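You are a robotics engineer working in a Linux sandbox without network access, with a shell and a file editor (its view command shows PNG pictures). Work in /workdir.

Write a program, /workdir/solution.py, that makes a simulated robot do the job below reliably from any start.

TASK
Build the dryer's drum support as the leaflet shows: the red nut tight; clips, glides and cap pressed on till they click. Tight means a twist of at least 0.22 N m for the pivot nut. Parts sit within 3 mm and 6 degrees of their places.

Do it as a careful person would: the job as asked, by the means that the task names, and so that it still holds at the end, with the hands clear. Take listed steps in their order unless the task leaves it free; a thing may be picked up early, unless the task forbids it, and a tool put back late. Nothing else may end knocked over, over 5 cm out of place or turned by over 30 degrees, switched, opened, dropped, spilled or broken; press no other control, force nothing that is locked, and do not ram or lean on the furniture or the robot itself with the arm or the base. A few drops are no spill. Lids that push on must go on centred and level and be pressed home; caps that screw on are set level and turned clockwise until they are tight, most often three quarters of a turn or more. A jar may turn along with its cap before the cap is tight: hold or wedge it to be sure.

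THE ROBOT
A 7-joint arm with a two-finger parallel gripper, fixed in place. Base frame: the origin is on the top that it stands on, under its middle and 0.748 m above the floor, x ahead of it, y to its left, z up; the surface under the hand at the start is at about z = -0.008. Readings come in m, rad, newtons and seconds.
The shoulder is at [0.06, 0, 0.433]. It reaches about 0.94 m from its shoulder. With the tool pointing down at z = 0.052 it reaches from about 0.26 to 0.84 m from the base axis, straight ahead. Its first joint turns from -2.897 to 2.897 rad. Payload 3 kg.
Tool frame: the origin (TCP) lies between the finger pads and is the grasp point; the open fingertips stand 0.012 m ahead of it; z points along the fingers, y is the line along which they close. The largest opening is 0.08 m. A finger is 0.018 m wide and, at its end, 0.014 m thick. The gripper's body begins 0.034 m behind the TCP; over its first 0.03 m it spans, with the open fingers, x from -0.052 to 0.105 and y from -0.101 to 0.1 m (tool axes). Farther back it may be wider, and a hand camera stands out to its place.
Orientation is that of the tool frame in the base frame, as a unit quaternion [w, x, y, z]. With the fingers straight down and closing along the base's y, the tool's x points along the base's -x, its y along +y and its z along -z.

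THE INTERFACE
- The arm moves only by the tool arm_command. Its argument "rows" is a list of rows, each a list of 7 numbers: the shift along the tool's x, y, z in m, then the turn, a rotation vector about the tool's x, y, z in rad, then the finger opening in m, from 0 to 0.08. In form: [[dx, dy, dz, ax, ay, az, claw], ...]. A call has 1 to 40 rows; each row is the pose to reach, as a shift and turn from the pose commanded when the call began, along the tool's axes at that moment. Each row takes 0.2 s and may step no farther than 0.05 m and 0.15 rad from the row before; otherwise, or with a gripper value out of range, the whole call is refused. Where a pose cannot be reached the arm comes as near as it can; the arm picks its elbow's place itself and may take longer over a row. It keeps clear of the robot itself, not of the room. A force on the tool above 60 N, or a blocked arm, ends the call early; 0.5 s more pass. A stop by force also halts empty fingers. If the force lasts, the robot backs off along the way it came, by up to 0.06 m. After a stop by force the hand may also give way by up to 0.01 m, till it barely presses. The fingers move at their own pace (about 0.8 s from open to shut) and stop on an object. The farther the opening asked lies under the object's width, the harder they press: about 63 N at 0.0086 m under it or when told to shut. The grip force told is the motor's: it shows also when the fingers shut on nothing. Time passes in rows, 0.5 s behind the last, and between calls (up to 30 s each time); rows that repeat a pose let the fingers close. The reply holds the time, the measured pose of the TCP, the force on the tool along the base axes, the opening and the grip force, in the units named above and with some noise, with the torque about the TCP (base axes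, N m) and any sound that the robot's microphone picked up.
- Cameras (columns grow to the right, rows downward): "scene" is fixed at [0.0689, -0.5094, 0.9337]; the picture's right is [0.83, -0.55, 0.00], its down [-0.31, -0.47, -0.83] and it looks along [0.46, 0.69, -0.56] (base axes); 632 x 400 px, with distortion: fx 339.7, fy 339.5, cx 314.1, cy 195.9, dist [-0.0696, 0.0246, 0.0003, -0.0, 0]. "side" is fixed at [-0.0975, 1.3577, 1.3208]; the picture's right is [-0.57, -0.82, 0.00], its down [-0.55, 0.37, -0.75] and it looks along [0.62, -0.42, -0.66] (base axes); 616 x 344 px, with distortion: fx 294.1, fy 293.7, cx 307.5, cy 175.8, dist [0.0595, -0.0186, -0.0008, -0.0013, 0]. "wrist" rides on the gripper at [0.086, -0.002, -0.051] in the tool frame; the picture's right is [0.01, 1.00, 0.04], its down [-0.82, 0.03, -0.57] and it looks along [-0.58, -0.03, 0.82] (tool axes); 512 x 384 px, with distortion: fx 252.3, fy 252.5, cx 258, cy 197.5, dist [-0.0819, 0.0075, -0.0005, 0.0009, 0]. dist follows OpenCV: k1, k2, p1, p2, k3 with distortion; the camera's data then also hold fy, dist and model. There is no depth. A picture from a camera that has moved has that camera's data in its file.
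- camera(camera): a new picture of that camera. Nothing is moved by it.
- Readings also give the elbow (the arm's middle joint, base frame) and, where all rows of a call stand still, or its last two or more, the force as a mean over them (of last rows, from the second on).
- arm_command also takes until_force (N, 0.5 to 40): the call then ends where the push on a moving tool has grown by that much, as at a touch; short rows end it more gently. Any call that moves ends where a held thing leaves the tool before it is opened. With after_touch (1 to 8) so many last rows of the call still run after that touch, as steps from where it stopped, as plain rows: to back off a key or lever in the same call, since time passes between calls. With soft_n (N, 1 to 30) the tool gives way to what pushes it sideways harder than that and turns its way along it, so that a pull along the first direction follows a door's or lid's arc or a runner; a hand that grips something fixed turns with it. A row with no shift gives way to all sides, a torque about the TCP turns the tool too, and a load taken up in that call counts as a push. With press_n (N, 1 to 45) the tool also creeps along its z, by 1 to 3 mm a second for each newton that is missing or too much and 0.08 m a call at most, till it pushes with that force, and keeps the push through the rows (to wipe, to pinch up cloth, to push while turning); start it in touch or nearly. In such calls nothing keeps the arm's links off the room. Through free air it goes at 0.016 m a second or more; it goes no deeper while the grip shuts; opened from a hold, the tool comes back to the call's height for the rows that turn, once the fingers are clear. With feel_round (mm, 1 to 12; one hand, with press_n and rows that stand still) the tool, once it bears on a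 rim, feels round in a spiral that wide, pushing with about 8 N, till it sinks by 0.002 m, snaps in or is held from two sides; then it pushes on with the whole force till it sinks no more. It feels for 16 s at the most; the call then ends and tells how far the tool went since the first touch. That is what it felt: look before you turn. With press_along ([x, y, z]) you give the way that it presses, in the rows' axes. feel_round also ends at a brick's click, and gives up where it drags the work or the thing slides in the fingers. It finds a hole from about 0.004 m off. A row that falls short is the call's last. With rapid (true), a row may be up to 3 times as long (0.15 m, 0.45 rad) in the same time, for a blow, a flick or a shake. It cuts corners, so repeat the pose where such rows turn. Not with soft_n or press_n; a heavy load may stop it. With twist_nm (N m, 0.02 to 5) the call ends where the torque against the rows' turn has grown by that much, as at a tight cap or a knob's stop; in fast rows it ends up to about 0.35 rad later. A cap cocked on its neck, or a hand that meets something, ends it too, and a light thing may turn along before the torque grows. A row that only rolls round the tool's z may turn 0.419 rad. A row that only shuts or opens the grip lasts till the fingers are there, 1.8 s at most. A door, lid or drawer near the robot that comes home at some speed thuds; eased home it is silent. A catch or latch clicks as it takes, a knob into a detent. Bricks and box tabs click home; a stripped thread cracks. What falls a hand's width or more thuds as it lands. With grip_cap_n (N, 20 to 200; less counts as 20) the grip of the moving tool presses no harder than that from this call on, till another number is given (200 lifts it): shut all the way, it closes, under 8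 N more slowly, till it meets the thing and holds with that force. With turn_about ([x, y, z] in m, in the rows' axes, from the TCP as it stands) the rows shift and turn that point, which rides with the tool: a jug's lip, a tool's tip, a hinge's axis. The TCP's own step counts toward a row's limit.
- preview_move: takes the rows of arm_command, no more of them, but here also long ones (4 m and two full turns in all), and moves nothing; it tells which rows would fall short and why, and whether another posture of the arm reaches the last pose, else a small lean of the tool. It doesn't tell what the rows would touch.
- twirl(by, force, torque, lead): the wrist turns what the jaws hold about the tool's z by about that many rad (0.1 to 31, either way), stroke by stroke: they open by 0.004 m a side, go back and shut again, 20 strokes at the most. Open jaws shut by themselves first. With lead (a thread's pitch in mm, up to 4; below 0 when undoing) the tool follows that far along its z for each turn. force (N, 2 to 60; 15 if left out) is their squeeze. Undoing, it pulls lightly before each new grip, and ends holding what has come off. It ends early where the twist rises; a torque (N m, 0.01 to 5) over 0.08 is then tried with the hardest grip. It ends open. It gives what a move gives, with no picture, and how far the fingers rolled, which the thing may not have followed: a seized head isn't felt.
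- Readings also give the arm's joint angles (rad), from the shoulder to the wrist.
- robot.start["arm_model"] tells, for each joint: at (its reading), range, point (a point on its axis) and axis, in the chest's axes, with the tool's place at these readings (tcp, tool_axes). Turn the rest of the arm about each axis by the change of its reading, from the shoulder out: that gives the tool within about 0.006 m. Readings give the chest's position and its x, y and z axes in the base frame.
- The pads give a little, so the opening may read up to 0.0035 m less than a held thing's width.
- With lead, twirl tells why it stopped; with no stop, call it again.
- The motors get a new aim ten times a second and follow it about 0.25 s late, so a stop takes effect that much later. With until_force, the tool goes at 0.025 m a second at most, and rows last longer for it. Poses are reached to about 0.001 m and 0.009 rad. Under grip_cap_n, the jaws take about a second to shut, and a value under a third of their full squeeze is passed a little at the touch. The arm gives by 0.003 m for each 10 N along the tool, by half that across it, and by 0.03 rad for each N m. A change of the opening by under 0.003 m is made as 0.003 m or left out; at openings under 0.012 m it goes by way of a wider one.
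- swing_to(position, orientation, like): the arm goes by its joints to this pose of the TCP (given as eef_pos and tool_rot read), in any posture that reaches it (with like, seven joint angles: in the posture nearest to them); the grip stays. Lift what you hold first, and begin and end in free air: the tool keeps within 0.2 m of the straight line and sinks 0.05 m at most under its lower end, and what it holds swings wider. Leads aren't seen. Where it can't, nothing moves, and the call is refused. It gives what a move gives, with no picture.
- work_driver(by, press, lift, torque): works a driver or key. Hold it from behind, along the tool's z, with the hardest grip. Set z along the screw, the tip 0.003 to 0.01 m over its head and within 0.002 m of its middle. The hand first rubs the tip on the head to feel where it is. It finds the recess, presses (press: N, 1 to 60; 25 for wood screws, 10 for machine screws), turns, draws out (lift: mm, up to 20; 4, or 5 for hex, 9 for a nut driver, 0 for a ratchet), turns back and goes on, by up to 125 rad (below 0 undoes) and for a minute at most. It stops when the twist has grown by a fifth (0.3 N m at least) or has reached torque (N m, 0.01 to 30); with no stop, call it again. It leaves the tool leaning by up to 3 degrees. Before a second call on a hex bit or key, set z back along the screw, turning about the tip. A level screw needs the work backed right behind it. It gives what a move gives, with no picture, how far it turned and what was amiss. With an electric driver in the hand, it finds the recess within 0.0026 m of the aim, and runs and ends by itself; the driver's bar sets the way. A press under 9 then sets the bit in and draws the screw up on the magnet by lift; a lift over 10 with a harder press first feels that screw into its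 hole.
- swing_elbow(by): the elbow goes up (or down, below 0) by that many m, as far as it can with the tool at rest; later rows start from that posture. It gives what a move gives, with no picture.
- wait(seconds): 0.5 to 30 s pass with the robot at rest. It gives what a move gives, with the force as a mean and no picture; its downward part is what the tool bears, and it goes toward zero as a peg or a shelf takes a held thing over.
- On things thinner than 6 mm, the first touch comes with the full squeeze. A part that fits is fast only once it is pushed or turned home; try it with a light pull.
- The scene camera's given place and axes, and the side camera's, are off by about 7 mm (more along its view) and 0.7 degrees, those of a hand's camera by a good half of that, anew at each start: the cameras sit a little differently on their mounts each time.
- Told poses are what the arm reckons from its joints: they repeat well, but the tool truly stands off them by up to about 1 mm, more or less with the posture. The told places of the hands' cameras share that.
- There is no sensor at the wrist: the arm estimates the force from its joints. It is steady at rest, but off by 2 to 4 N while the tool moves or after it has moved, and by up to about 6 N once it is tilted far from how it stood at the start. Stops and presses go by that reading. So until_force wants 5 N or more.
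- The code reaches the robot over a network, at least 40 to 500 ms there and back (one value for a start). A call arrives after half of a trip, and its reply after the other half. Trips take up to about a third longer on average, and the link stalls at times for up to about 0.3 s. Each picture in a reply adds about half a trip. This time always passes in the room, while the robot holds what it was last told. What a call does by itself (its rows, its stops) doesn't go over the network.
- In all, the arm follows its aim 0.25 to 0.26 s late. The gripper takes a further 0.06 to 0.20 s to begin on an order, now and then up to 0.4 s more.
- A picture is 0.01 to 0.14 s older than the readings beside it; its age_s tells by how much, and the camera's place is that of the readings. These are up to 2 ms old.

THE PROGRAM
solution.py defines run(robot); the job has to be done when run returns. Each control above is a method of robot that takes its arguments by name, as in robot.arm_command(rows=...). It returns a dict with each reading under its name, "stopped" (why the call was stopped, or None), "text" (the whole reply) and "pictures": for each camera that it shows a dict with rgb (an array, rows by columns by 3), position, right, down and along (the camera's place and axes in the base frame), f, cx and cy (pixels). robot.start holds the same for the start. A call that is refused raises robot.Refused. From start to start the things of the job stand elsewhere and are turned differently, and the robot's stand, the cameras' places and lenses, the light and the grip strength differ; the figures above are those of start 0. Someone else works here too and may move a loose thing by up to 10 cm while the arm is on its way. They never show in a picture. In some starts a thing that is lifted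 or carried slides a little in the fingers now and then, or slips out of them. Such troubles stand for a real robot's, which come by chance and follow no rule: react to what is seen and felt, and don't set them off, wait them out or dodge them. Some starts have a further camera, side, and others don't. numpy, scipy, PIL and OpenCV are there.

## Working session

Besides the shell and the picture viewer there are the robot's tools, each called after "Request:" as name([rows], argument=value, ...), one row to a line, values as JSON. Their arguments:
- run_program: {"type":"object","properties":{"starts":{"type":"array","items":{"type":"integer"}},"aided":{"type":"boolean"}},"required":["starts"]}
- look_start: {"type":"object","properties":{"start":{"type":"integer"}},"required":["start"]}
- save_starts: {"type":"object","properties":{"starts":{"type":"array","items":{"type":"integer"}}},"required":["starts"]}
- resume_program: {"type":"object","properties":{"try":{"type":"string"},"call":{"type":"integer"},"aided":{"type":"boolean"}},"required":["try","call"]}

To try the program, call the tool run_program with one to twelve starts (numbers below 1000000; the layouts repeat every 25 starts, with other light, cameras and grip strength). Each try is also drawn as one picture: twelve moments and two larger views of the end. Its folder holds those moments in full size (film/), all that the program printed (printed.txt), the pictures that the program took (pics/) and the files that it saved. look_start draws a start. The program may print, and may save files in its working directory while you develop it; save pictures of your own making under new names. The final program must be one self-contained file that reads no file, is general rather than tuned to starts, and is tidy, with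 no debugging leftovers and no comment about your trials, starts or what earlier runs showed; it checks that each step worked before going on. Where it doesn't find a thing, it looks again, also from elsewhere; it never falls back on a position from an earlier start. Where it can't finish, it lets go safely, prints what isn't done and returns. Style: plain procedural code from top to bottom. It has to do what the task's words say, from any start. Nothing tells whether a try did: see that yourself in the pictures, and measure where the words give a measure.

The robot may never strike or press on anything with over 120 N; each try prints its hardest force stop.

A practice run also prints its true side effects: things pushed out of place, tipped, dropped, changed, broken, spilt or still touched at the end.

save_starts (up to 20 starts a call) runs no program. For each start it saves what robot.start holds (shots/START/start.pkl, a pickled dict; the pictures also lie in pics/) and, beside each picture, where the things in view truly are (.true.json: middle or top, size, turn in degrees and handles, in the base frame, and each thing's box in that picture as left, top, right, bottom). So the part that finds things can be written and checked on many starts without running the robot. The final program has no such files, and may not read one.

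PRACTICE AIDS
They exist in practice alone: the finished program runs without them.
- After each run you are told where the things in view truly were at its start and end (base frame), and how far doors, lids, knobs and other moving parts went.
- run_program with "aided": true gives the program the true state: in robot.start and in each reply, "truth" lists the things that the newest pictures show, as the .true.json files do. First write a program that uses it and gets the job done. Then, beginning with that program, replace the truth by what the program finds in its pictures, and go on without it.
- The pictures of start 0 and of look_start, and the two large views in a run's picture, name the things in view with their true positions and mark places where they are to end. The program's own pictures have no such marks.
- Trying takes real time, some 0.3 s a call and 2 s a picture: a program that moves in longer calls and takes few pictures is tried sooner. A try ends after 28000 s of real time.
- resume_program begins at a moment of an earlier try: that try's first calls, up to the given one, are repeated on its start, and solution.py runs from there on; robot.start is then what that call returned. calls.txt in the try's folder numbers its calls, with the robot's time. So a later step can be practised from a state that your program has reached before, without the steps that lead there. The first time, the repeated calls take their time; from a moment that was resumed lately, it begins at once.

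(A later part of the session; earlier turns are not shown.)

```bash
cd /workdir && cat src/00_head.py src/10_arm.py src/20_camera.py
```

```text
"""Builds the dryer's drum support.

The wrist camera surveys the table and fits edge models of the board, the
bracket, the leaflet, the basket and the loose parts. The parts are then put on
in the leaflet's order; each is looked at closely before it is taken, in the
fingers, and in its place. Lengths are in m, angles in rad, poses are 4 x 4.
"""
from itertools import product
from types import SimpleNamespace as Record

import cv2
import numpy as np
from scipy.spatial import ConvexHull
from scipy.spatial.transform import Rotation

MM = 0.001
X, Y, Z = np.eye(3)
inv = np.linalg.inv
norm = np.linalg.norm


class Setback(Exception):
    """A step did not work; the text says what was seen or felt."""


def others(things, without):
    return [thing for thing in things if not any(thing is other for other in without)]


# ---------------------------------------------------------------- geometry

def turned(vector):
    """The pose that turns by a rotation vector."""
    pose = np.eye(4)
    pose[:3, :3] = cv2.Rodrigues(np.asarray(vector, float))[0]
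    return pose


def shifted(vector):
    pose = np.eye(4)
    pose[:3, 3] = vector
    return pose


def placed(pose, position):
    """The same orientation at another position."""
    pose = pose.copy()
    pose[:3, 3] = position
    return pose


def carry(pose, points):
    """Points of a frame, as seen from outside it."""
    return np.asarray(points, float) @ pose[:3, :3].T + pose[:3, 3]


def turn_of(pose):
    return Rotation.from_matrix(pose[..., :3, :3]).as_rotvec()


def unit(vectors):
    return vectors / np.maximum(norm(vectors, axis=-1, keepdims=True), 1e-12)


def angle_between(a, b):
    return float(np.arccos(np.clip(unit(a) @ unit(b), -1, 1)))


def heading(vector):
    return float(np.arctan2(vector[1], vector[0]))


def pointing_down(yaw, lean=0.0):
    """A tool orientation with the camera's side toward yaw; a lean over 0 raises the camera."""
    return turned(Z * yaw) @ turned(X * np.pi) @ turned(Y * lean)


def box_points(low, high, spacing):
    """Points on the faces of a box."""
    axes = [np.linspace(a, b, int(np.ceil((b - a) / spacing)) + 1) for a, b in zip(low, high)]
    points = np.array(list(product(*axes)))
    return points[(np.isclose(points, low) | np.isclose(points, high)).any(axis=1)]


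def block(pose, low, high, rounding=0.0):
    """An obstacle: a box in a frame, with its upright edges rounded."""
    low, high = np.asarray(low, float), np.asarray(high, float)
    return Record(pose=pose @ shifted((low + high) / 2), half=(high - low) / 2, rounding=rounding)


def distance_to(obstacle, points):
    local = np.abs((points - obstacle.pose[:3, 3]) @ obstacle.pose[:3, :3]) - obstacle.half
    x, y, z = local[..., 0] + obstacle.rounding, local[..., 1] + obstacle.rounding, local[..., 2]
    side = np.hypot(np.maximum(x, 0), np.maximum(y, 0)) + np.minimum(np.maximum(x, y), 0) - obstacle.rounding
    return np.hypot(np.maximum(side, 0), np.maximum(z, 0)) + np.minimum(np.maximum(side, z), 0)


def clearance(obstacles, points, radii=0.0, enough=0.04):
    """For each set of points (or balls) the least distance to an obstacle, up to `enough`."""
    least = np.full(len(points), enough)
    middles = points.mean(axis=1)
    spans = (norm(points - middles[:, None], axis=2) + radii).max(axis=1)
    for obstacle in obstacles:
        near = distance_to(obstacle, middles) - spans < least
        if near.any():
            least[near] = np.minimum(least[near], (distance_to(obstacle, points[near]) - radii).min(axis=1))
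    return least
# ---------------------------------------------------------------- the arm

OPEN = 0.08


def read_arm(start):
    model, chest = start["arm_model"], np.array(start["chest position"])
    tool = shifted(chest + model["tcp"])
    tool[:3, :3] = Rotation.from_matrix(np.array(model["tool_axes"]).T).as_matrix()
    low, high = np.array(model["range"]).T
    return Record(at=np.array(model["at"]), points=chest + model["point"], axes=unit(np.array(model["axis"])),
                  tool=tool, low=low + 0.02, high=high - 0.02, shoulder=chest + model["point"][0])


def forward(arm, joints):
    """Tool poses, joint points and joint axes for rows of joint angles."""
    frame = np.tile(np.eye(4), (len(joints), 1, 1))
    points, axes = [], []
    for angle, point, axis in zip((joints - arm.at).T, arm.points, arm.axes):
        points.append(frame[:, :3, :3] @ point + frame[:, :3, 3])
        axes.append(frame[:, :3, :3] @ axis)
        step = np.tile(np.eye(4), (len(joints), 1, 1))
        step[:, :3, :3] = Rotation.from_rotvec(angle[:, None] * axis).as_matrix()
        step[:, :3, 3] = point - step[:, :3, :3] @ point
        frame = frame @ step
    return frame @ arm.tool, np.stack(points, axis=1), np.stack(axes, axis=1)


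def solve_joints(arm, poses, seeds, rounds=40):
    """Joint angles near the seeds for the tool poses, and which of them reach."""
    joints = np.clip(seeds, arm.low, arm.high)
    todo = np.arange(len(joints))
    for _ in range(rounds):
        tools, points, axes = forward(arm, joints[todo])
        error = np.hstack([poses[todo, :3, 3] - tools[:, :3, 3],
                           0.3 * turn_of(poses[todo, :3, :3] @ tools[:, :3, :3].transpose(0, 2, 1))])
        columns = np.concatenate([np.cross(axes, tools[:, None, :3, 3] - points), 0.3 * axes], axis=2)
        off = norm(error, axis=1) > 0.2 * MM
        todo, error, columns = todo[off], error[off], columns[off]
        if not len(todo):
            break
        damping = (1e-5 + 0.03 * norm(error, axis=1))[:, None, None] * np.eye(6)
        for _ in range(2):
            step = (columns @ np.linalg.solve(columns.transpose(0, 2, 1) @ columns + damping, error[..., None]))[..., 0]
            columns[(joints[todo] <= arm.low) & (step < 0) | (joints[todo] >= arm.high) & (step > 0)] = 0
        step /= np.maximum(1, np.abs(step).max(axis=1, keepdims=True) / 0.4)
        joints[todo] = np.clip(joints[todo] + step, arm.low, arm.high)
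    return joints, ~np.isin(np.arange(len(joints)), todo)


def postures(arm, poses):
    """Postures that reach the poses, with the forearm rolled in several ways: (index of the pose, joints)."""
    seeds = []
    for pose, roll in product(poses, (0.0, 1.2, -1.2, 2.4, -2.4)):
        out = pose[:3, 3] - 0.2 * pose[:3, 2] - arm.shoulder
        far = np.clip((norm(out[:2]) - 0.3) / 0.45, 0, 1)
        middle = (arm.low[6] + arm.high[6]) / 2
        last = (heading(out) - heading(pose[:3, 1]) + np.pi / 2 - roll - middle + np.pi) % (2 * np.pi) - np.pi + middle
        seeds.append([heading(out), 0.2 + 0.7 * far, 0, 2.7 - 1.2 * far, roll, 0.4 * np.cos(roll), last])
    index = np.repeat(np.arange(len(poses)), len(seeds) // len(poses))
    joints, reached = solve_joints(arm, poses[index], np.array(seeds))
    return index[reached], joints[reached]


def strain(arm, joints):
    """How awkward postures are: near a joint's end, stretched out or twisted."""
    room = np.minimum(joints - arm.low, arm.high - joints)
    return ((np.maximum(0, 1 - room / 0.2) ** 2).sum(axis=1) + 2 * np.maximum(0, 0.95 - joints[:, 3])
            + 0.25 * np.abs(joints[:, 4]) + 0.2 * np.abs(joints[:, 2]))


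def hand_points(mount):
    """Points on the gripper's body, the box on its back and the camera."""
    body = box_points((-0.032, -0.103, -0.105), (0.032, 0.103, -0.034), 0.013)
    body[:, 0] *= np.interp(body[:, 2], (-0.09, -0.034), (1, 0.66))
    back = box_points((-0.053, -0.017, -0.085), (-0.025, 0.017, -0.036), 0.012)
    camera = carry(mount, box_points((-0.016, -0.016, -0.031), (0.016, 0.016, 0.001), 0.011))
    palm = box_points((-0.016, -0.096, -0.034), (0.016, 0.096, -0.034), 0.009)
    stalk = np.linspace((0.03, 0, -0.08), mount[:3, 3], 7)
    return np.vstack([body, palm, back, camera, stalk])


FINGER_POINTS = np.vstack([box_points((-0.009, 0, -0.006), (0.009, 0.014, 0.012), 0.005),
                           box_points((-0.010, 0.012, -0.034), (0.010, 0.026, -0.02), 0.01)])


def finger_points(gap):
    finger = FINGER_POINTS + Y * gap / 2
    return np.vstack([finger, finger * (1, -1, 1)])


def swept(poses, points):
    return points @ poses[:, :3, :3].transpose(0, 2, 1) + poses[:, None, :3, 3]


def link_clearance(job, obstacles, joints):
    """Clearance of the forearm and wrist, taken as balls."""
    tools, points, axes = forward(job.arm, joints)
    wrist, forearm, across = points[:, 4], axes[:, 4], axes[:, 5]
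    balls = [(wrist - back * forearm + out * across, radius) for back, out, radius in (
        (0, 0, 0.06), (0, 0.075, 0.058), (0.09, 0.07, 0.045), (0.18, 0.02, 0.07), (0.28, 0, 0.07), (0.38, 0, 0.09))]
    balls += [(tools[:, :3, 3] - back * tools[:, :3, 2], 0.055) for back in (0.13, 0.19, 0.25)]
    return clearance(obstacles, np.stack([ball[0] for ball in balls], axis=1), np.array([ball[1] for ball in balls]))


def tool_clearance(job, obstacles, tools):
    """Clearance of the hand with its fingers as they stand and with what it holds."""
    tips = finger_points(job.gap)
    if job.held:
        tips = np.vstack([tips, carry(job.in_hand, job.held.shape.points[::5] * job.held.size)])
    return np.minimum(clearance(obstacles, swept(tools, job.hand)), clearance(obstacles, swept(tools, tips)))


def arm_clearance(job, obstacles, joints):
    return np.minimum(tool_clearance(job, obstacles, forward(job.arm, joints)[0]),
                      link_clearance(job, obstacles, joints))


def blocks_of(thing):
    return [block(thing.pose @ frame, low * thing.size, high * thing.size, rounding * thing.size[0])
            for frame, low, high, rounding in thing.shape.blocks]


def obstacles_of(job, without=(), unseen=0.0):
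    """The table, with room for unseen things, and all that is known to stand on it but for what is in the hand."""
    table = block(np.eye(4), (-2, -2, -1), (2, 2, job.table + unseen))
    return sum(map(blocks_of, others(job.things, [job.held, *without])), [table])


def note(job, reply):
    """Keeps the readings of a reply."""
    w, x, y, z = reply["tool_rot"]
    job.tool = shifted(reply["eef_pos"])
    job.tool[:3, :3] = Rotation.from_quat([x, y, z, w]).as_matrix()
    job.joints = np.array(reply["joint angles"])
    job.gap = reply["finger_gap"]
    job.clicked |= any(sound in str(reply.get("heard")) for sound in ("snap", "click"))
    return reply


def move(job, *goals, step=0.02, grip=None, rest=0, **options):
    """Takes the tool along straight lines through the goals, by `step` a row, then rests for some rows."""
    if grip is not None:
        job.grip = float(np.clip(grip, 0, OPEN))
    rows, last = [], np.zeros(6)
    for goal in goals:
        change = inv(job.tool) @ goal
        row = np.concatenate([change[:3, 3], turn_of(change)])
        count = int(max(norm((row - last)[:3]) / step, norm((row - last)[3:]) / 0.1)) + 1
        rows += list(np.linspace(last, row, count + 1)[1:])
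        last = row
    rows = [row.tolist() + [job.grip] for row in rows + [last] * rest]
    return note(job, job.robot.arm_command(rows=rows, **options))


def way_is_free(job, obstacles, way):
    """Whether swings through these postures keep clear; close to its ends a way may be as tight as they are."""
    legs = [np.linspace(a, b, int(np.abs(b - a).max() / 0.03) + 6) for a, b in zip(way, way[1:])]
    tracks = [forward(job.arm, leg)[0][:, :3, 3] for leg in legs]
    for track in tracks:
        if (track[:, 2].min() < min(track[0, 2], track[-1, 2]) - 0.035
                or norm(track - np.linspace(track[0], track[-1], len(track)), axis=1).max() > 0.16):
            return False
    free = arm_clearance(job, obstacles, np.vstack(legs))
    gone = np.concatenate([[0], np.cumsum(norm(np.diff(np.vstack(tracks), axis=0), axis=1))])
    wanted = np.minimum(min(free[0] - MM, 0.008) + 0.12 * gone, min(free[-1] - MM, 0.008) + 0.12 * (gone[-1] - gone))
    return bool((free >= np.minimum(wanted, 0.018)).all())


def raised(job, joints, height):
    """A like posture with the tool higher and nearer to the middle of the arm's reach."""
    tool = forward(job.arm, joints[None])[0][0]
    out = (tool[:3, 3] - job.arm.shoulder) * (1, 1, 0)
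    shift = Z * height + unit(out) * np.clip(np.clip(norm(out), 0.35, 0.7) - norm(out), -height, height) / 2
    return solve_joints(job.arm, (shifted(shift) @ tool)[None], joints[None])[0][0]


def ways(job, goal):
    """Ways to a posture, the plain ones first."""
    start = job.joints
    yield [start, goal]
    for height in (0.05, 0.1, 0.18, 0.3):
        for share in (0.5, 0.0, 1.0):
            yield [start, raised(job, start + share * (goal - start), height), goal]
        first, last = raised(job, start, height), raised(job, goal, height)
        yield [start, first, last, goal]
        yield [start, first, raised(job, (first + last) / 2, height), last, goal]


def swing_once(job, joints, tool):
    """One swing; tells whether the robot took it."""
    x, y, z, w = Rotation.from_matrix(tool[:3, :3]).as_quat().tolist()
    try:
        reply = job.robot.swing_to(position=tool[:3, 3].tolist(), orientation=[w, x, y, z], like=joints.tolist())
    except job.robot.Refused:
        return False
    if note(job, reply)["stopped"]:
        raise Setback(f"a swing was stopped: {reply['stopped']}")
    return True


def swing_in_pieces(job, joints, tool):
    between = np.linspace(job.joints, joints, int(np.abs(joints - job.joints).max() / 0.25) + 3)[1:-1]
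    return all(swing_once(job, *piece) for piece in zip([*between, joints], [*forward(job.arm, between)[0], tool]))


def swing(job, joints, tool, tries=3):
    """Swings to a posture on a free way; tells whether it got there."""
    obstacles = obstacles_of(job, unseen=job.unseen)
    way = next((way for way in ways(job, joints) if way_is_free(job, obstacles, way)), None)
    if way is None:
        return False
    poses, job.way_back = list(forward(job.arm, np.array(way))[0][1:-1]) + [tool], None
    for like, pose in zip(way[1:], poses):
        if not (swing_once(job, like, pose) or swing_in_pieces(job, like, pose)):
            # Rows can still get the arm out of a posture from which it will not swing.
            some = (like - job.joints) * 0.7 / max(0.7, np.abs(like - job.joints).max())
            move(job, *forward(job.arm, np.linspace(job.joints, job.joints + some, 5)[1:])[0], step=0.03)
            return tries > 1 and swing(job, joints, tool, tries - 1)
    return True


def go_to_best(job, tools, costs, margin=0.015):
    """Swings to the best of these tool poses that is free and in reach; tells whether there was one."""
    tools, costs, obstacles = np.array(tools), np.array(costs), obstacles_of(job, unseen=job.unseen)
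    free = tool_clearance(job, obstacles, tools) > margin
    if not free.any():
        return False
    tools, costs = tools[free], costs[free]
    index, joints = postures(job.arm, tools)
    if not len(index):
        return False
    costs = costs[index] + strain(job.arm, joints) + 0.1 * np.abs(joints - job.joints).max(axis=1)
    free = link_clearance(job, obstacles, joints) > margin
    order = [k for k in np.argsort(costs) if free[k]]
    return any(swing(job, joints[k], tools[index[k]]) for k in order[:24:3])
# ---------------------------------------------------------------- pictures

def told_pose(picture):
    pose = shifted(picture["position"])
    axes = np.column_stack([picture["right"], picture["down"], picture["along"]])
    pose[:3, :3] = Rotation.from_matrix(axes).as_matrix()
    return pose


def make_view(job, picture, on_wrist):
    """A picture with its lens and, for the wrist camera, the tool's pose and the opening."""
    lens = np.array([[picture["f"], 0, picture["cx"]], [0, picture.get("fy", picture["f"]), picture["cy"]], [0, 0, 1]])
    told = told_pose(picture)
    return Record(rgb=np.asarray(picture["rgb"]), lens=lens, dist=np.array(picture.get("dist", np.zeros(5)), float),
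                  told=told, tool=told @ inv(job.told_mount) if on_wrist else None, gap=job.gap, maps={})


def camera_pose(job, view):
    return view.told if view.tool is None else view.tool @ job.mount


def take_view(job):
    view = make_view(job, job.robot.camera(camera="wrist")["pictures"]["wrist"], True)
    job.tool = view.tool
    return view


def to_pixels(view, points):
    """Pixels of points given in the camera's frame; those far outside its field stay outside."""
    depth = np.maximum(points[..., 2], 1e-4)
    x, y = np.clip(points[..., 0] / depth, -9, 9), np.clip(points[..., 1] / depth, -9, 9)
    k1, k2, p1, p2, k3 = view.dist
    r = np.minimum(x * x + y * y, 3.0)
    gain = 1 + r * (k1 + r * (k2 + r * k3))
    bent = np.stack([x * gain + 2 * p1 * x * y + p2 * (r + 2 * x * x),
                     y * gain + 2 * p2 * x * y + p1 * (r + 2 * y * y)], axis=-1)
    return bent * view.lens.diagonal()[:2] + view.lens[:2, 2]


def project(job, view, points):
    return to_pixels(view, carry(inv(camera_pose(job, view)), points))


def inside(view, pixels, border=3):
    return ((pixels >= border) & (pixels <= np.array(view.rgb.shape[1::-1]) - 1 - border)).all(axis=-1)


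def sample(image, pixels):
    """The image's values at a table of pixels."""
    return cv2.remap(image, pixels.astype(np.float32), None, cv2.INTER_LINEAR, borderMode=cv2.BORDER_REPLICATE)


def fingers_in(view):
    sides = () if view.tool is None else (0, np.pi)
    return [new_thing("finger", view.tool @ turned(Z * side) @ shifted(Y * view.gap / 2)) for side in sides]


def outline_of(job, view, things):
    """1 where the picture shows one of the things, else 0."""
    outline = np.zeros(view.rgb.shape[:2], np.uint8)
    for thing in things:
        for hull in thing.shape.hulls:
            pixels = project(job, view, carry(thing.pose, hull.corners * thing.size))
            cv2.fillConvexPoly(outline, cv2.convexHull(np.rint(pixels).astype(np.int32)), 1)
    return outline


def open_field(job, view):
    """1 where the picture is not covered by the fingers, else 0."""
    if "field" not in view.maps:
        view.maps["field"] = 1 - cv2.dilate(outline_of(job, view, fingers_in(view)), np.ones((7, 7), np.uint8))
    return view.maps["field"]


def plan_view(job, view, image, points):
    """The image's values at a grid of points in the room, and which of them it shows."""
    pixels = project(job, view, points)
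    return sample(image, pixels), inside(view, pixels) & (sample(open_field(job, view), pixels) > 0)


def flat_grid(frame, half_x, half_y, spacing):
    x, y = np.meshgrid(np.arange(-half_x, half_x, spacing), np.arange(-half_y, half_y, spacing))
    return carry(frame, np.stack([x, y, 0 * x], axis=-1))


def look_at(job, point, distance, slant=0.0, side=None, firmly=1.0):
    """A picture of a point from about this distance, this slant from the vertical and this side, or None."""
    upright = np.arcsin(-job.mount[0, 2])
    screens = [thing for thing in job.things if thing.kind in ("stand", "leaflet", "basket")]
    tools, costs = [], []
    for yaw, more, farther in product(np.arange(-8, 8) * np.pi / 8, (0, -0.25, 0.25, 0.5), (1, 1.35, 1.8)):
        tool = pointing_down(yaw + (side or 0.0), upright - slant - more)
        tools.append(placed(tool, point - carry(tool @ job.mount, Z * distance * farther)))
        around = point + level(circle(0.02, count=4), 0)
        hidden = sum(hidden_by(thing, around, (tools[-1] @ job.mount)[:3, 3]).sum() for thing in screens)
        costs.append(2 * abs(more) + 2 * (farther - 1) + 0.7 * hidden + (0 if side is None else firmly * abs(yaw)))
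    return take_view(job) if go_to_best(job, tools, costs) else None


def new_job(robot):
    arm = read_arm(robot.start)
    mount = inv(arm.tool) @ told_pose(robot.start["pictures"]["wrist"])
    job = Record(robot=robot, arm=arm, told_mount=mount, mount=mount, hand=hand_points(mount), grip=OPEN,
                 table=0.0, unseen=0.0, things=[new_thing("stand", np.eye(4))], held=None, in_hand=None, white=None,
                 scale=1.0, failed=[], blanks=[], last_seen=[], clicked=False, way_back=None)
    note(job, robot.start)
    return job
```

```bash
cd /workdir && cat src/30_shapes.py src/31_models.py src/40_fit.py
```

```text
# ---------------------------------------------------------------- shapes, in mm at their usual size

def circle(radius, x=0.0, y=0.0, count=36):
    angles = np.arange(count) * 2 * np.pi / count
    return np.column_stack([x + radius * np.cos(angles), y + radius * np.sin(angles)])


def rectangle(length, width, x=0.0, y=0.0):
    return np.array([(1, 1), (-1, 1), (-1, -1), (1, -1)]) * (length / 2, width / 2) + (x, y)


def rounded(corners, radius):
    points = np.vstack([circle(radius, x, y, 24) for x, y in corners])
    return points[ConvexHull(points).vertices]


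def level(outline, z):
    return np.column_stack([outline, np.full(len(outline), z)])


def prism(outline, bottom, top):
    return np.vstack([level(outline, bottom), level(outline, top)])


def post(radius, bottom, top, x=0.0, y=0.0, chamfer=1.0):
    return np.vstack([prism(circle(radius, x, y), bottom, top - chamfer), level(circle(radius - chamfer, x, y), top)])


def make_shape(solids, marks=(), spacing=1.2, round_solids=(), drawn=99):
    """A model from convex solids, with the edges of the first `drawn` and of marks (closed lines on a face)."""
    lines, hulls, blocks = [], [], []
    for number, points in enumerate(solids):
        hull = ConvexHull(points)
        for face, neighbours in enumerate(hull.neighbors):
            for other in neighbours[neighbours > face]:
                one, two = hull.equations[[face, other], :3]
                if one @ two < 0.9999 and number < drawn:
                    lines.append((*points[np.intersect1d(hull.simplices[face], hull.simplices[other])],
                                  one, two, one @ two < 0.8))
        low, high = points.min(axis=0) * MM, points.max(axis=0) * MM
        hulls.append(Record(corners=points * MM, planes=np.unique(hull.equations.round(6), axis=0) * (1, 1, 1, MM),
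                            middle=(low + high) / 2, span=norm(high - low) / 2))
        blocks.append((np.eye(4), low, high, (high - low)[:2].min() / 2 * (number in round_solids)))
    for points, normal in marks:
        lines += [(a, b, normal, normal, True) for a, b in zip(points, np.roll(points, 1, axis=0))]
    rows = []
    for a, b, one, two, sharp in lines:
        count = int(np.ceil(norm(b - a) / spacing))
        rows += [((a + (b - a) * (k + 0.5) / count) * MM, (b - a) / count * MM, one, two, sharp) for k in range(count)]
    points, steps, one, two, sharp = map(np.array, zip(*rows))
    corners = np.vstack(solids) * MM
    return Record(points=points, steps=steps, one=one, two=two, sharp=sharp, hulls=hulls, blocks=blocks,
                  corners=corners, height=corners[:, 2].max(), radius=norm(corners[:, :2], axis=1).max())


def ring_shape(radius, height, bore):
    return make_shape([prism(circle(radius), 0, height)],
                      [(level(circle(bore), height), Z), (level(circle(bore), 0), -Z)], round_solids=[0])
PLATE = 14.0
AXLES, TABS, STUD, PIN = [(-105, 30), (105, 30)], [(-28, 50), (28, 50)], (-45, -42), (-5, -42)
ARM_HOLES, ARM_AXLE, ARM_THICK = (-47.5, -7.5), 47.5, 8.0
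MAT, TUB, STICK = (681, 261), rounded(rectangle(184, 222), 25), 8.0
TRIANGLE = rounded(circle(13.1, count=3), 3.8)

SHEET = placed(turned(X * 1.049), (0, -95.5, 6.3))
SHEET_FRAMES = [rectangle(403, 261, 0, 137.5), rectangle(403, 87, 0, 137.5), rectangle(101, 261, -50.5, 137.5),
                rectangle(101, 261, 151, 137.5)]

SHAPES = {
    "stand": make_shape([prism(rectangle(347, 346, -26.5, 43), 68, 101), prism(circle(125), -30, 68),
                         prism(rounded(rectangle(95, 20, 17), 70), 102, 500), prism(circle(50, -150, 170), 102, 1500)],
                        spacing=500, round_solids=[1, 2, 3]),
    "finger": make_shape([prism(rectangle(18, 14, 0, 7.5), -6, 10),
                          np.vstack([level(rectangle(18, 7, 0, 12), -5), level(rectangle(21, 9, 0, 22.5), -22)]),
                          prism(rectangle(22, 15, 0, 19.5), -42, -21)], spacing=50),
    "board": make_shape([prism(rectangle(692, 272), 0, 9.5)], [(level(rectangle(*MAT), 9.5), Z)], spacing=10, drawn=0),
    "leaflet": make_shape([np.vstack([carry(SHEET, prism(rectangle(421, 300, 0, 150), -3, 0)),
                                      level(rectangle(420, 1, 0, 96), 0)])],
                          [(carry(SHEET, level(frame, 0)), SHEET[:3, 2]) for frame in SHEET_FRAMES], spacing=12),
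    "basket": make_shape([prism(TUB, 59, 60), prism(TUB, 0, 59), prism(rectangle(150, 110), 60, 95),
                          prism(rectangle(110, 70), 95, 118)], spacing=8, drawn=1),
    "stick": make_shape([prism(rectangle(8, 42), 0, STICK)], spacing=50),
    "plate": make_shape([prism(rectangle(300, 150), PLATE - 1, PLATE)], spacing=15),
    "bracket": make_shape(
        [prism(rectangle(299.4, 149.4), 3.4, PLATE - 0.1)] + [post(6, PLATE, 70.2, *at, chamfer=1.2) for at in AXLES]
        + [post(3.9, PLATE, 38.6, *STUD), post(4, PLATE, 25.5, *PIN)]
        + [prism(rectangle(18.3, 3, *at), PLATE, 23.6) for at in TABS], spacing=2.5, round_solids=[1, 2, 3, 4]),
    "glide": make_shape([prism(rectangle(32, 16), 0, 14), prism(rectangle(29.8, 13.8), 14, 17.6)],
                        [(level(rectangle(19, 3.6), 0), -Z)]),
    "spacer": ring_shape(11, 12, 6.4),
    "roller": make_shape([prism(circle(37), 0, 18), prism(circle(13.1), 15, 30)],
                         [(level(circle(6.3), 30), Z), (level(circle(28), 18), Z),
                          (level(circle(6.3), 0), -Z), (level(circle(28), 0), -Z)], spacing=2.5, round_solids=[0, 1]),
    "washer": ring_shape(14, 3, 6.4),
    "clip": make_shape([prism(TRIANGLE, 0, 9)], [(level(circle(6.0), 9), Z), (level(circle(6.0), 0), -Z)]),
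    "idler arm": make_shape([prism(rectangle(127, 28), 0, ARM_THICK), post(5, ARM_THICK, 40, ARM_AXLE)],
                            [(level(circle(4.4, x), z), up) for x in ARM_HOLES for z, up in ((ARM_THICK, Z), (0, -Z))],
                            spacing=2.0, round_solids=[1]),
    "nut": make_shape([prism(circle(15), 6, 17), prism(circle(9), 0, 6)],
                      [(level(circle(4), 17), Z), (level(circle(4), 0), -Z)], round_solids=[0, 1]),
    "pulley": make_shape([prism(circle(26), 19, 22), prism(circle(22), 3, 19), prism(circle(26), 0, 3)],
                         [(level(circle(5.3), 22), Z), (level(circle(5.3), 0), -Z)],
                         spacing=2.5, round_solids=[0, 1, 2]),
    "cap": make_shape([np.vstack([prism(circle(10), 0, 12.8), level(circle(7.2), 14.9), level(circle(3.6), 16.2)])],
                      [(level(circle(5), 0), -Z)], round_solids=[0]),
}
SHAPES["basket"].blocks[:2] = [(np.eye(4), np.array([-120, -139, 0]) * MM, np.array([120, 139, 61]) * MM, 0.025)]
SHAPES["leaflet"].blocks = [(np.eye(4), np.array([-213, y, 0]) * MM, np.array([213, 98, z]) * MM, 0)
                            for y, z in ((-100, 8), (-10, 150))]
SHAPES["leaflet"].blocks.append((placed(SHEET, SHEET[:3, 3] * MM), np.array([-213, 0, -45]) * MM,
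                                 np.array([213, 303, 3]) * MM, 0))


# The leaflet's steps in their order: each part's place on the bracket and the top of the post that takes it, in mm.
IDLER = (STUD[0] - ARM_HOLES[0], STUD[1])
IDLER_AXLE = (IDLER[0] + ARM_AXLE, IDLER[1])
STEPS = [("glide", TABS, PLATE, 24), ("spacer", AXLES, PLATE, 70), ("roller", AXLES, 26, 70), ("washer", AXLES, 56, 70),
         ("clip", AXLES, 60, 70), ("idler arm", [IDLER], PLATE, 39), ("nut", [STUD], 22, 39),
         ("pulley", [IDLER_AXLE], 22, 54), ("cap", [IDLER_AXLE], 44, 54)]
SEATS = [Record(kind=kind, place=np.array([*at, height]) * MM, yaw=np.pi / 2 * (kind == "clip"),
                post=(top - height) * MM)
         for kind, places, height, top in STEPS for at in places]
# ---------------------------------------------------------------- fitting edge models to pictures

def new_thing(kind, pose, size=1.0, gripped=False):
    return Record(kind=kind, shape=SHAPES[kind], pose=pose, size=np.ones(3) * size, seat=None, gripped=gripped)


def middle_of(thing):
    return carry(thing.pose, Z * thing.shape.height * thing.size / 2)


def slopes(view):
    """How brightness and colour change from pixel to pixel, to the right and downward."""
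    if "slopes" not in view.maps:
        mixed = view.rgb.astype(np.float32) @ np.float32([[0.3, 0.7, 0.3], [0.55, -0.7, 0.3], [0.15, 0, -0.6]])
        smooth = cv2.GaussianBlur(mixed, (0, 0), 0.6)
        view.maps["slopes"] = [cv2.Scharr(smooth, -1, dx, dy) / 32 for dx, dy in ((1, 0), (0, 1))]
    return view.maps["slopes"]


def edge_strength(view, pixels, normals):
    """The strength of edges across the normals, at a row of pixels for each of them."""
    right, down = (sample(slope, pixels) for slope in slopes(view))
    nx, ny = normals[:, None, :1], normals[:, None, 1:]
    return np.sqrt(np.maximum(((right * nx + down * ny) ** 2 - (right * ny - down * nx) ** 2).sum(axis=-1), 0))


def hidden_by(thing, points, eye):
    """Which points of the room the thing hides from the eye."""
    into = inv(thing.pose)
    points, eye = carry(into, points) / thing.size, carry(into, eye) / thing.size
    rays, far, hidden = unit(eye - points), norm(eye - points, axis=1), np.zeros(len(points), bool)
    for hull in thing.shape.hulls:
        near = np.flatnonzero(norm(np.cross(hull.middle - points, rays), axis=1) < hull.span)
        if len(near):
            outside = points[near] @ hull.planes[:, :3].T + hull.planes[:, 3] + 0.05 * MM
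            rate = rays[near] @ hull.planes[:, :3].T + 1e-12
            enter = np.where(rate < 0, -outside / rate, 0).max(axis=1)
            hidden[near] |= enter < np.where(rate > 0, -outside / rate, far[near, None]).min(axis=1)
    return hidden


def seen_edges(job, view, thing, covers=()):
    """The thing's edge points that face the camera: where they lie, their normals and lengths in the picture."""
    shape, camera = thing.shape, camera_pose(job, view)
    rays = carry(inv(thing.pose), camera[:3, 3]) / thing.size - shape.points
    one, two = (shape.one * rays).sum(axis=1) > 0, (shape.two * rays).sum(axis=1) > 0
    index = np.flatnonzero((one != two) | (one & shape.sharp))
    for cover in [thing] + others(covers, [thing]) + (fingers_in(view) if thing.gripped else []):
        index = index[~hidden_by(cover, carry(thing.pose, shape.points[index] * thing.size), camera[:3, 3])]
    into, local = inv(camera) @ thing.pose, shape.points[index] * thing.size
    pixels = to_pixels(view, carry(into, local))
    along = to_pixels(view, carry(into, local + shape.steps[index] * thing.size)) - pixels
    shown = inside(view, pixels)
    if not thing.gripped:
        columns, rows = np.rint(pixels[shown]).astype(int).T
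        shown[shown] = open_field(job, view)[rows, columns] > 0
    return Record(local=local[shown], into=into, pixels=pixels[shown], normals=unit(along[shown, ::-1] * (1, -1)),
                  lengths=norm(along[shown], axis=1), share=shown.mean() if len(shown) else 0.0)


def nearest_edges(view, edges, reach):
    """For each edge point how far along its normal the picture's edge lies, in pixels, and how clear it is."""
    offsets = np.arange(-reach - 1.5, reach + 1.6, 0.5)
    strength = edge_strength(view, edges.pixels[:, None] + offsets[:, None] * edges.normals[:, None], edges.normals)
    centre = strength[:, 2:-2]
    peaks = centre * ((centre >= strength[:, 1:-3]) & (centre > strength[:, 3:-1]))
    rows, best = np.arange(len(peaks)), np.argmax(np.sqrt(peaks) * np.exp(-0.8 * (offsets[2:-2] / reach) ** 2), axis=1)
    before, top, after = (strength[rows, best + k] for k in (0, 2, 4))
    bend = np.maximum(4 * top - 2 * before - 2 * after, 1e-6)
    offset = offsets[best + 2] + np.clip((after - before) / bend, -0.6, 0.6)
    return offset, peaks[rows, best] ** 2 / (peaks[rows, best] ** 2 + 9)


def edge_rates(view, edges):
    """How the edge points move along their normals as the thing turns, shifts and grows, and as the camera moves."""
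    seen = carry(edges.into, edges.local)
    by_camera = np.column_stack([((to_pixels(view, seen + 1e-5 * axis) - edges.pixels) * edges.normals).sum(axis=1)
                                 for axis in np.eye(3)]) / 1e-5
    by_thing = by_camera @ edges.into[:3, :3]
    growth = by_thing * edges.local
    return (np.column_stack([np.cross(edges.local, by_thing), by_thing, growth, growth.sum(axis=1)]),
            -np.column_stack([np.cross(seen, by_camera), by_camera]))


def freedom(tilt=0.0, turn=0.0, slide=0.0, rise=0.0, stretch=(0, 0, 0), grow=0.0):
    """How far a fit may readily take a thing, along its own axes."""
    return np.maximum([tilt, tilt, turn, slide, slide, rise, *stretch, grow], 1e-7)


def fit(job, things, views, freedoms, reaches=(4, 3, 2, 1.5, 1.5), covers=(), camera=None):
    """Moves the things, and the wrist camera's mount if it has a freedom, till their edges meet the pictures'."""
    weights = np.concatenate([*freedoms, (freedom() if camera is None else camera)[:6]]) ** -2.0
    total = np.zeros(len(weights))
    for reach in reaches:
        tables = []
        for (number, thing), view in product(enumerate(things), views):
            edges = seen_edges(job, view, thing, covers)
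            if len(edges.pixels) > 5:
                rates = np.zeros((len(edges.pixels), len(weights)))
                rates[:, 10 * number:10 * number + 10], rates[:, -6:] = edge_rates(view, edges)
                offset, clear = nearest_edges(view, edges, reach)
                tables.append((rates, offset, clear * np.minimum(edges.lengths, 4) / 3))
        if not tables:
            return
        rates, offset, trust = map(np.concatenate, zip(*tables))
        step = np.zeros(len(weights))
        for width in (0.7, 0.45, 0.3):
            weighted = rates.T * trust / (1 + ((offset - rates @ step) / (width * reach)) ** 2)
            step = np.linalg.solve(weighted @ rates + np.diag(weights), weighted @ offset - weights * total)
        total += step
        for thing, change in zip(things, step[:-6].reshape(-1, 10)):
            thing.pose = thing.pose @ placed(turned(change[:3]), change[3:6])
            thing.size = thing.size * (1 + change[6:9] + change[9])
        if camera is not None:
            job.mount = job.mount @ placed(turned(step[-6:-3]), step[-3:])


def edge_lengths(job, thing, views, covers=()):
    """The length of the thing's edges that the pictures bear out, and of all that they should show, in pixels."""
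    met, length = 0.0, 1e-9
    for view in views:
        edges = seen_edges(job, view, thing, covers)
        if len(edges.pixels) > 5:
            offset, clear = nearest_edges(view, edges, 2)
            met += (edges.lengths * clear * np.exp(-0.5 * offset ** 2)).sum()
            length += edges.lengths.sum()
    return met, length


def edge_match(job, thing, views, covers=()):
    met, length = edge_lengths(job, thing, views, covers)
    return met / length


def evidence(job, thing, views, covers=()):
    """For a choice between poses: edges that are borne out speak for one, the others against it."""
    met, length = edge_lengths(job, thing, views, covers)
    return met ** 2.5 / length ** 2
```

```bash
cd /workdir && cat src/55_parts.py src/58_survey.py
```

```text
# ---------------------------------------------------------------- finding the loose parts

COLOURS = {"idler arm": "orange", "roller": "black", "clip": "blue", "spacer": "yellow", "nut": "red", "washer": "red",
           "pulley": "grey", "glide": "grey", "cap": "black"}
LOOKS_LIKE = {"nut": "washer", "washer": "nut"}
CELL = 1.5 * MM
UPRIGHT, INVERTED, ON_SIDE, ON_END = np.eye(4), turned(X * np.pi), turned(X * np.pi / 2), turned(-Y * np.pi / 2)

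# The faces that a part can lie on, each with the turn after which it looks the same again.
FACES = {
    "glide": [(UPRIGHT, np.pi), (INVERTED, np.pi), (ON_SIDE, 2 * np.pi), (ON_END, 2 * np.pi)],
    "spacer": [(UPRIGHT, 0), (ON_SIDE, np.pi)],
    "roller": [(UPRIGHT, 0), (INVERTED, 0), (ON_SIDE, 2 * np.pi)],
    "washer": [(UPRIGHT, 0)],
    "clip": [(UPRIGHT, 2 * np.pi / 3), (ON_END, np.pi)],
    "idler arm": [(UPRIGHT, 2 * np.pi), (ON_SIDE, 2 * np.pi), (inv(ON_SIDE), 2 * np.pi)],
    "nut": [(UPRIGHT, 0), (INVERTED, 0), (ON_SIDE, 2 * np.pi)],
    "pulley": [(UPRIGHT, 0), (ON_SIDE, np.pi)],
    "cap": [(UPRIGHT, 0), (INVERTED, 0), (ON_SIDE, 2 * np.pi)],
}


def ground(job, points):
    """The height of the table, the board or the bracket's plate under the points."""
    height = np.full(points.shape[:-1], job.table)
    for thing in (job.board, job.bracket):
        corner = thing.shape.blocks[0][2] * thing.size
        local = carry(inv(thing.pose), points)
        local[..., 2] = corner[2]
        height = np.where((np.abs(local) <= corner).all(axis=-1), carry(thing.pose, local)[..., 2], height)
    return height


def heights_of(job, thing):
    """How high the thing's edge points stand over the ground."""
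    points = carry(thing.pose, thing.shape.points * thing.size)
    return points[:, 2] - ground(job, points)


def laid(job, kind, turn, spot):
    """A part with this orientation, lowered onto the ground at a spot."""
    part = new_thing(kind, turn, job.scale)
    part.pose = shifted(spot - middle_of(part)) @ part.pose
    part.pose = shifted(-Z * heights_of(job, part).min()) @ part.pose
    return part


def board_edge(job, point):
    """How far a point lies outside the board's nearest edge, and the way out."""
    local = carry(inv(job.board.pose), point)[:2]
    outside = np.abs(local) - board_half(job)[:2]
    axis = np.argmax(outside)
    return outside[axis], job.board.pose[:3, axis] * np.sign(local[axis])


def make_plan(job, views, colours, frame, half_x, half_y):
    """A grid a little over the ground, with the edges and colours that the views show there, the near ones most."""
    grid = flat_grid(frame, half_x, half_y, CELL)
    grid[..., 2] = cv2.blur(ground(job, grid), (7, 7)) + 0.015
    coarse, layers, total = grid[2::5, 2::5], np.zeros((8 + len(colours), *grid.shape[:2]), np.float32), 3
    for view in views:
        eye = camera_pose(job, view)[:3, 3]
        pixels = np.vstack([project(job, view, strip) for strip in np.array_split(grid, 8)])
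        hidden = np.any([hidden_by(thing, coarse.reshape(-1, 3), eye) for thing in job.things], axis=0)
        shown = 1 - cv2.resize(hidden.reshape(coarse.shape[:2]).astype(np.float32), grid.shape[1::-1])
        weight = shown * inside(view, pixels) * sample(open_field(job, view), pixels) / norm(grid - eye, axis=2) ** 3
        edges = edge_maps(Record(rgb=sample(view.rgb, pixels), maps={}), 2)
        for layer, image in zip(layers, [*edges, *(sample(tint(job, view, name), pixels) for name in colours)]):
            layer += image * weight / FULL
        total = total + weight
    layers /= total
    return Record(grid=grid, edges=layers[:8], tints=dict(zip(colours, layers[8:])))


def outlines(plan, length, width):
    """For each of eight directions, how well edges close round each point at this length and width."""
    def both_sides(k, distance):
        step = np.rint(circle(distance / 2 / CELL, count=16)[k, ::-1]).astype(int)
        blurred = cv2.GaussianBlur(plan.edges[k], (0, 0), 1)
        return np.roll(blurred, step, axis=(0, 1)) * np.roll(blurred, -step, axis=(0, 1))

    return np.array([np.sqrt(both_sides(k, length) * both_sides((k + 4) % 8, width)) for k in range(8)])


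def spots_of(job, kind, plan):
    """The free places where the plan shows something of this kind's colour and size, the likeliest first."""
    length, width = np.ptp(SHAPES[kind].corners, axis=0)[:2] * job.scale
    colour = plan.tints[COLOURS[kind]]
    value = cv2.GaussianBlur(colour, (0, 0), 0.3 * width / CELL)
    if kind == "glide":
        value *= outlines(plan, length - MM, width - MM).max(axis=0)
    elif kind in ("roller", "pulley"):
        value *= outlines(plan, length, width).mean(axis=0) + 0.3 * outlines(plan, length, 0.02).max(axis=0)
    else:
        value = np.maximum(0, value - cv2.GaussianBlur(colour, (0, 0), 0.7 * width / CELL))
    value = cv2.GaussianBlur(value, (0, 0), 0.3 * length / CELL if kind == "idler arm" else 1)
    peaks = (value == cv2.dilate(value, np.ones((int(width / CELL) | 1,) * 2))) & (value > 0.015)
    return plan.grid[peaks][np.argsort(-value[peaks])]


def is_taken(job, spot):
    """Whether a spot lies in or right by something that is known already."""
    low = [thing for thing in job.things if thing.kind in ("board", "bracket", "stick")]
    return any(distance_to(obstacle, spot - Z * 0.008) < 0.004 for obstacle in obstacles_of(job, low)[1:])


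def is_blank(job, kind, spot):
    """Whether a closer look has shown that no part of this kind lies at a spot."""
    return any(kind == sought and norm((spot - where)[:2]) < 0.015 for sought, where in job.blanks)


def views_of(job, spot, views, count):
    """The views that show a spot best."""
    good, covers = [], [thing for thing in job.things if norm(middle_of(thing) - spot) > MM]
    for view in views:
        eye = camera_pose(job, view)[:3, 3]
        around = spot + level(circle(0.015, count=8), 0)
        shown = plan_view(job, view, open_field(job, view), around[None])[1].mean()
        if shown > 0.5 and not any(hidden_by(thing, spot[None], eye)[0] for thing in covers):
            good.append((norm(eye - spot) / shown, view))
    return [view for _, view in sorted(good, key=lambda pair: pair[0])[:count]]


def guesses_at(job, kind, spot, leaning):
    """Groups of ways in which a part may lie at a spot, each with its tilt and its lift by a stick.

    A part may be tilted over the board's edge or, if `leaning`, in any direction.
    """
    radius = SHAPES[kind].radius * job.scale
    outside, outward = board_edge(job, spot)
    ways_to_lie = [(spot, 0.0, outward)]
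    if -0.014 < outside < radius + 0.008:
        tilts = [np.arcsin(min(share * board_half(job)[2] / radius, 0.65)) for share in (0, 0.55, 0.9)]
        ways_to_lie = [(spot + outward * (radius + 0.02), tilt, outward) for tilt in tilts]
        ways_to_lie += [(spot - outward * 0.02, 0.0, outward)] * int(outside < 0.012)
    if leaning:
        ways_to_lie += [(spot, 0.35, downhill) for downhill in level(circle(1, count=6), 0)]
    for (face, period), (place, tilt, downhill), lift in product(FACES[kind], ways_to_lie, (0, STICK * MM)):
        if not lift or kind == "washer" and not tilt:
            yaws = np.linspace(0, period, int(period * radius / 0.004) + 1, endpoint=False)
            tilted = turned(np.cross(Z, downhill) * tilt)
            group = [laid(job, kind, tilted @ turned(Z * yaw) @ face, place) for yaw in yaws]
            for guess in group:
                guess.pose = shifted(spot - place + Z * lift) @ guess.pose
            yield group, tilt, lift


def resting(thing, tilt, turn, slide, rise, normal=Z):
    """The freedom of a thing that rests with any of its faces against a plane."""
    up = (normal @ thing.pose[:3, :3]) ** 2
    return np.concatenate([tilt + up * (turn - tilt), slide + up * (rise - slide), np.zeros(4)]) + 1e-7


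def colour_match(job, part, views):
    """How much more the part's outline holds of its colour than the fringe round it."""
    values = []
    for view in views:
        outline = outline_of(job, view, [part])
        core = cv2.erode(outline, np.ones((3, 3), np.uint8))
        fringe = cv2.dilate(outline, np.ones((7, 7), np.uint8)) - cv2.dilate(outline, np.ones((3, 3), np.uint8))
        colour = tint(job, view, COLOURS[part.kind])
        within, around = (cv2.mean(colour, mask & open_field(job, view))[0] / FULL for mask in (core, fringe))
        values.append(within * (1.6 if part.kind == "roller" else 1) - around * (COLOURS[part.kind] in HUES))
    return min(1.0, np.mean(values) / 0.7)


def plausibility(job, part, views):
    """From 0 to 1, whether a part has its colour and is not sunk into the ground."""
    return (0.4 + 0.6 * colour_match(job, part, views)) * ramp(np.percentile(heights_of(job, part), 10), -0.009, -0.003)


def likeness(job, part, views):
    return edge_match(job, part, views, job.things) * plausibility(job, part, views)


def part_at(job, kind, spot, views, leaning=False):
    """The part of this kind that best explains the views at a spot, with its score and its lead over other faces."""
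    found = []
    shifts = flat_shifts(0.008 + 0.2 * SHAPES[kind].radius, 2 * MM)
    for group, tilt, lift in guesses_at(job, kind, spot, leaning):
        for guess in best_of(group, search(job, group, views[:2], shifts, 2), 2):
            free = resting(guess, 0.1, 0.1, 0.004, 0.0015) if tilt else resting(guess, 0.005, 0.1, 0.004, 0.0005)
            fit(job, [guess], views, [free], (5, 3, 2, 1.5), job.things)
            afloat = ramp(abs(heights_of(job, guess).min() - lift), 1.2 * MM, 5 * MM)
            guess.weight = (evidence(job, guess, views, job.things) * plausibility(job, guess, views)
                            * (1 - 0.08 * (tilt > 0) - 0.25 * afloat)) + 1e-9
            found.append(guess)
    best = max(found, key=lambda guess: guess.weight)
    rivals = [guess.weight for guess in found if abs(guess.pose[2, 2] - best.pose[2, 2]) > 0.6]
    best.score, best.lead = likeness(job, best, views), 1 - max(rivals, default=0) / best.weight
    return best


def note_stick(job, part):
    """A washer that is raised off the board lies on a stick, which runs across the board."""
    if part.kind == "washer" and heights_of(job, part).min() > STICK * MM / 2:
        stick = new_thing("stick", placed(job.board.pose, part.pose[:3, 3] - Z * STICK * MM))
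        if all(norm(middle_of(thing) - middle_of(stick)) > 0.025 for thing in job.things if thing.kind == "stick"):
            job.things.append(stick)


def loose_parts(job, kind=None):
    return [thing for thing in others(job.things, [job.held])
            if thing.kind in COLOURS and not thing.seat and kind in (None, thing.kind)]


def missing_kinds(job):
    """The kinds of the parts whose whereabouts are not known, each as often as it is missing."""
    known = [thing.kind for thing in job.things]
    return [kind for kind, places, _, _ in STEPS for _ in range(len(places) - known.count(kind))]


def find_parts(job, kinds, views, frame, half_x, half_y):
    """Takes note of the parts that the views show in an area; `kinds` names each as often as it is sought."""
    plan = make_plan(job, views, sorted({COLOURS[kind] for kind in kinds}), frame, half_x, half_y)
    parts = []
    for kind in [kind for kind in COLOURS if kind in kinds]:
        found = []
        for spot in [spot for spot in spots_of(job, kind, plan)[:30] if not is_taken(job, spot)][:8]:
            near = views_of(job, spot, views, 3)
            if near and sum(part.score > 0.68 for part in found) < kinds.count(kind):
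                part = part_at(job, kind, spot, near)
                if kind not in LOOKS_LIKE or part.score > part_at(job, LOOKS_LIKE[kind], spot, near).score:
                    twins = [other for other in found if norm(middle_of(other) - middle_of(part)) < 0.015]
                    found = others(found, twins) + [max(twins + [part], key=lambda twin: twin.score)]
        found = [part for part in found if part.score > 0.45 and not is_taken(job, middle_of(part) + Z * 0.008)
                 and not is_blank(job, kind, middle_of(part))]
        found = best_of(found, [part.score for part in found], kinds.count(kind))
        job.things += found
        parts += found
    return parts
# ---------------------------------------------------------------- looking round

BOARD_FREEDOM = freedom(0, 0.03, 0.01, 0.01, (0.03, 0.03, 0))
MOUNT_FREEDOM = freedom(0.007, 0.007, 0.004, 0.004)


def looks(job, aims):
    """The pictures of those aims of look_at that the arm can take."""
    return [view for view in (look_at(job, *aim) for aim in aims) if view]


def looks_over(job, places, distance, slant=0.0):
    """Pictures of places on and round the board, beginning at the nearer end of the list."""
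    points = carry(job.board.pose, level(np.array(places), 0))
    if norm(points[-1] - job.tool[:3, 3]) < norm(points[0] - job.tool[:3, 3]):
        points = points[::-1]
    return looks(job, [(point, distance, slant) for point in points])


def looks_at_bracket(job):
    middle = middle_of(job.bracket)
    return looks(job, [(middle, 0.28, 0.45, heading(-middle) + side) for side in (-1.5, 0, 1.5)])


def overview(job):
    """Finds the board and the leaflet from high up."""
    views = [make_view(job, picture, name == "wrist") for name, picture in job.robot.start["pictures"].items()]
    move(job, shifted(Z * max(0.0, 0.42 - job.tool[2, 3])) @ job.tool, step=0.04)
    job.unseen = 0.28
    board = rough_board(job, views)
    aims = [board.pose[:3, 3]] if board else []
    views = []
    for aim in aims + [np.array([0.45, y, 0]) for y in (0, 0.35, -0.35)]:
        views += looks(job, [(aim, 0.6, 0, heading(-aim), 0.3)])
        job.board = rough_board(job, views)
        if job.board and np.abs(job.board.size - 1).max() < 0.15:
            break
    else:
        raise Setback("the board was not found")
    job.things.append(job.board)
    across = job.board.pose[:3, 1]
    views += looks(job, [(carry(job.board.pose, (0, 0.25 * side, 0.08)), 0.5, 0.7, heading(-side * across))
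                         for side in (1, -1)])
    job.leaflet = find_leaflet(job, views)
    job.things.append(job.leaflet)
    if carry(inv(job.board.pose), job.leaflet.pose[:3, 3])[1] < 0:
        job.board.pose = job.board.pose @ turned(Z * np.pi)
    return views


def survey(job):
    """Finds all that stands on the table, and with it the table's height, the parts' size and the camera's mount."""
    far = overview(job)
    job.unseen = 0.125
    near = looks_over(job, [(-0.4, 0.1), (-0.22, -0.04), (0, 0.06), (0.2, -0.06), (0.34, 0.02)], 0.33)
    job.white = np.median([brightest(view) for view in near], axis=0)
    fit(job, [job.board], far + near, [BOARD_FREEDOM], (10, 8, 6, 4), job.things, MOUNT_FREEDOM)
    job.table = job.board.pose[2, 3]
    job.bracket = find_bracket(job, far[:1] + near)
    job.things.append(job.bracket)
    near += looks_at_bracket(job)
    fit(job, [job.board, job.bracket], far + near, [BOARD_FREEDOM, freedom(0.03, 0.03, 0.005, 0.005, grow=0.02)],
        (6, 4, 3, 2, 2, 1.5), job.things, MOUNT_FREEDOM)
    job.table, job.scale, job.hand = job.board.pose[2, 3], job.bracket.size[0], hand_points(job.mount)
    job.leaflet.pose[2, 3] = job.table
    fit(job, [job.leaflet], far + near, [freedom(0, 0.05, 0.01)], (6, 4, 3, 2))
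    job.basket = find_basket(job, far + near)
    job.things.append(job.basket)
    far.clear()
    for part in find_parts(job, missing_kinds(job), near, job.board.pose, 0.52, 0.38):
        note_stick(job, part)
    job.unseen = 0.035


def take_stock(job, spot, distance=0.33, slant=0.0):
    """Looks over the surroundings of a spot, and finds anew what has been moved there; gives the views."""
    views = looks(job, [(spot, distance, slant)])
    for view in views:
        for thing in (job.leaflet, job.basket, job.bracket):
            if seems_moved(job, thing, view):
                print("   moved?", thing.kind, round(edge_match(job, thing, [view], job.things), 2))  #dev
                find_again(job, thing, views + looks(job, [(middle_of(thing), 0.42, 0.4, heading(-thing.pose[:3, 1]))]))
        gone = [part for part in loose_parts(job)
                if views_of(job, middle_of(part), views, 1) and likeness(job, part, views) < 0.3]
        job.things = others(job.things, gone)
        if missing_kinds(job):
            print("   gone", [part.kind for part in gone], "missing", missing_kinds(job), "@", job.robot.n)  #dev
            find_parts(job, missing_kinds(job), views, shifted(spot), 0.2, 0.2)
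    return views


def look_closely(job, part, views):
    """Looks at a part from several sides till it is clear how it lies; None if it is not there."""
    side, first = None, middle_of(part)
    for count in (1, 2, 3):
        spot = middle_of(part)
        views = looks(job, [(spot, 0.12 + part.shape.radius, 0.75 * (count != 2), side)]) + views
        job.things = others(job.things, [part])
        part = part_at(job, part.kind, spot, views, count > 1) if views else part
        closely(job, part, spot, views)  #dev
        if not views or part.score < 0.18 + 0.1 * count:
            job.blanks.append((part.kind, first))
            return None
        job.things.append(part)
        if part.score > (0.6 if count > 1 or part.kind == "glide" else 0.72) and part.lead > 0.16 / count:
            break
        side = heading(job.tool[:3, 0]) + np.pi / 2 * (count - 1)
    note_stick(job, part)
    return part


def seek(job, kind):
    """Finds a loose part of a kind: where one was last seen, else all over the table."""
    places = carry(job.board.pose, level(list(product((-0.39, -0.13, 0.13, 0.39), (-0.27, -0.04, 0.19))), 0))
    for distance, slant in ((0.33, 0.0), (0.24, 0.6)):
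        spots, job.blanks = list(places), []
        while spots and len(job.blanks) < 8:
            known = job.last_seen or [middle_of(part) for part in loose_parts(job, kind)]
            spot = min(known or spots, key=lambda spot: norm(spot - job.tool[:3, 3]))
            spots, job.last_seen = others(spots, [spot]), []
            views = take_stock(job, spot, distance, slant)
            part = min(loose_parts(job, kind), key=lambda part: norm(middle_of(part) - spot), default=None)
            if part and norm(middle_of(part) - spot) < 0.2:
                spot, part = middle_of(part), look_closely(job, part, views_of(job, middle_of(part), views, 1))
                if part:
                    return part
                job.last_seen = [spot]
    raise Setback(f"the {kind} was not found")
```

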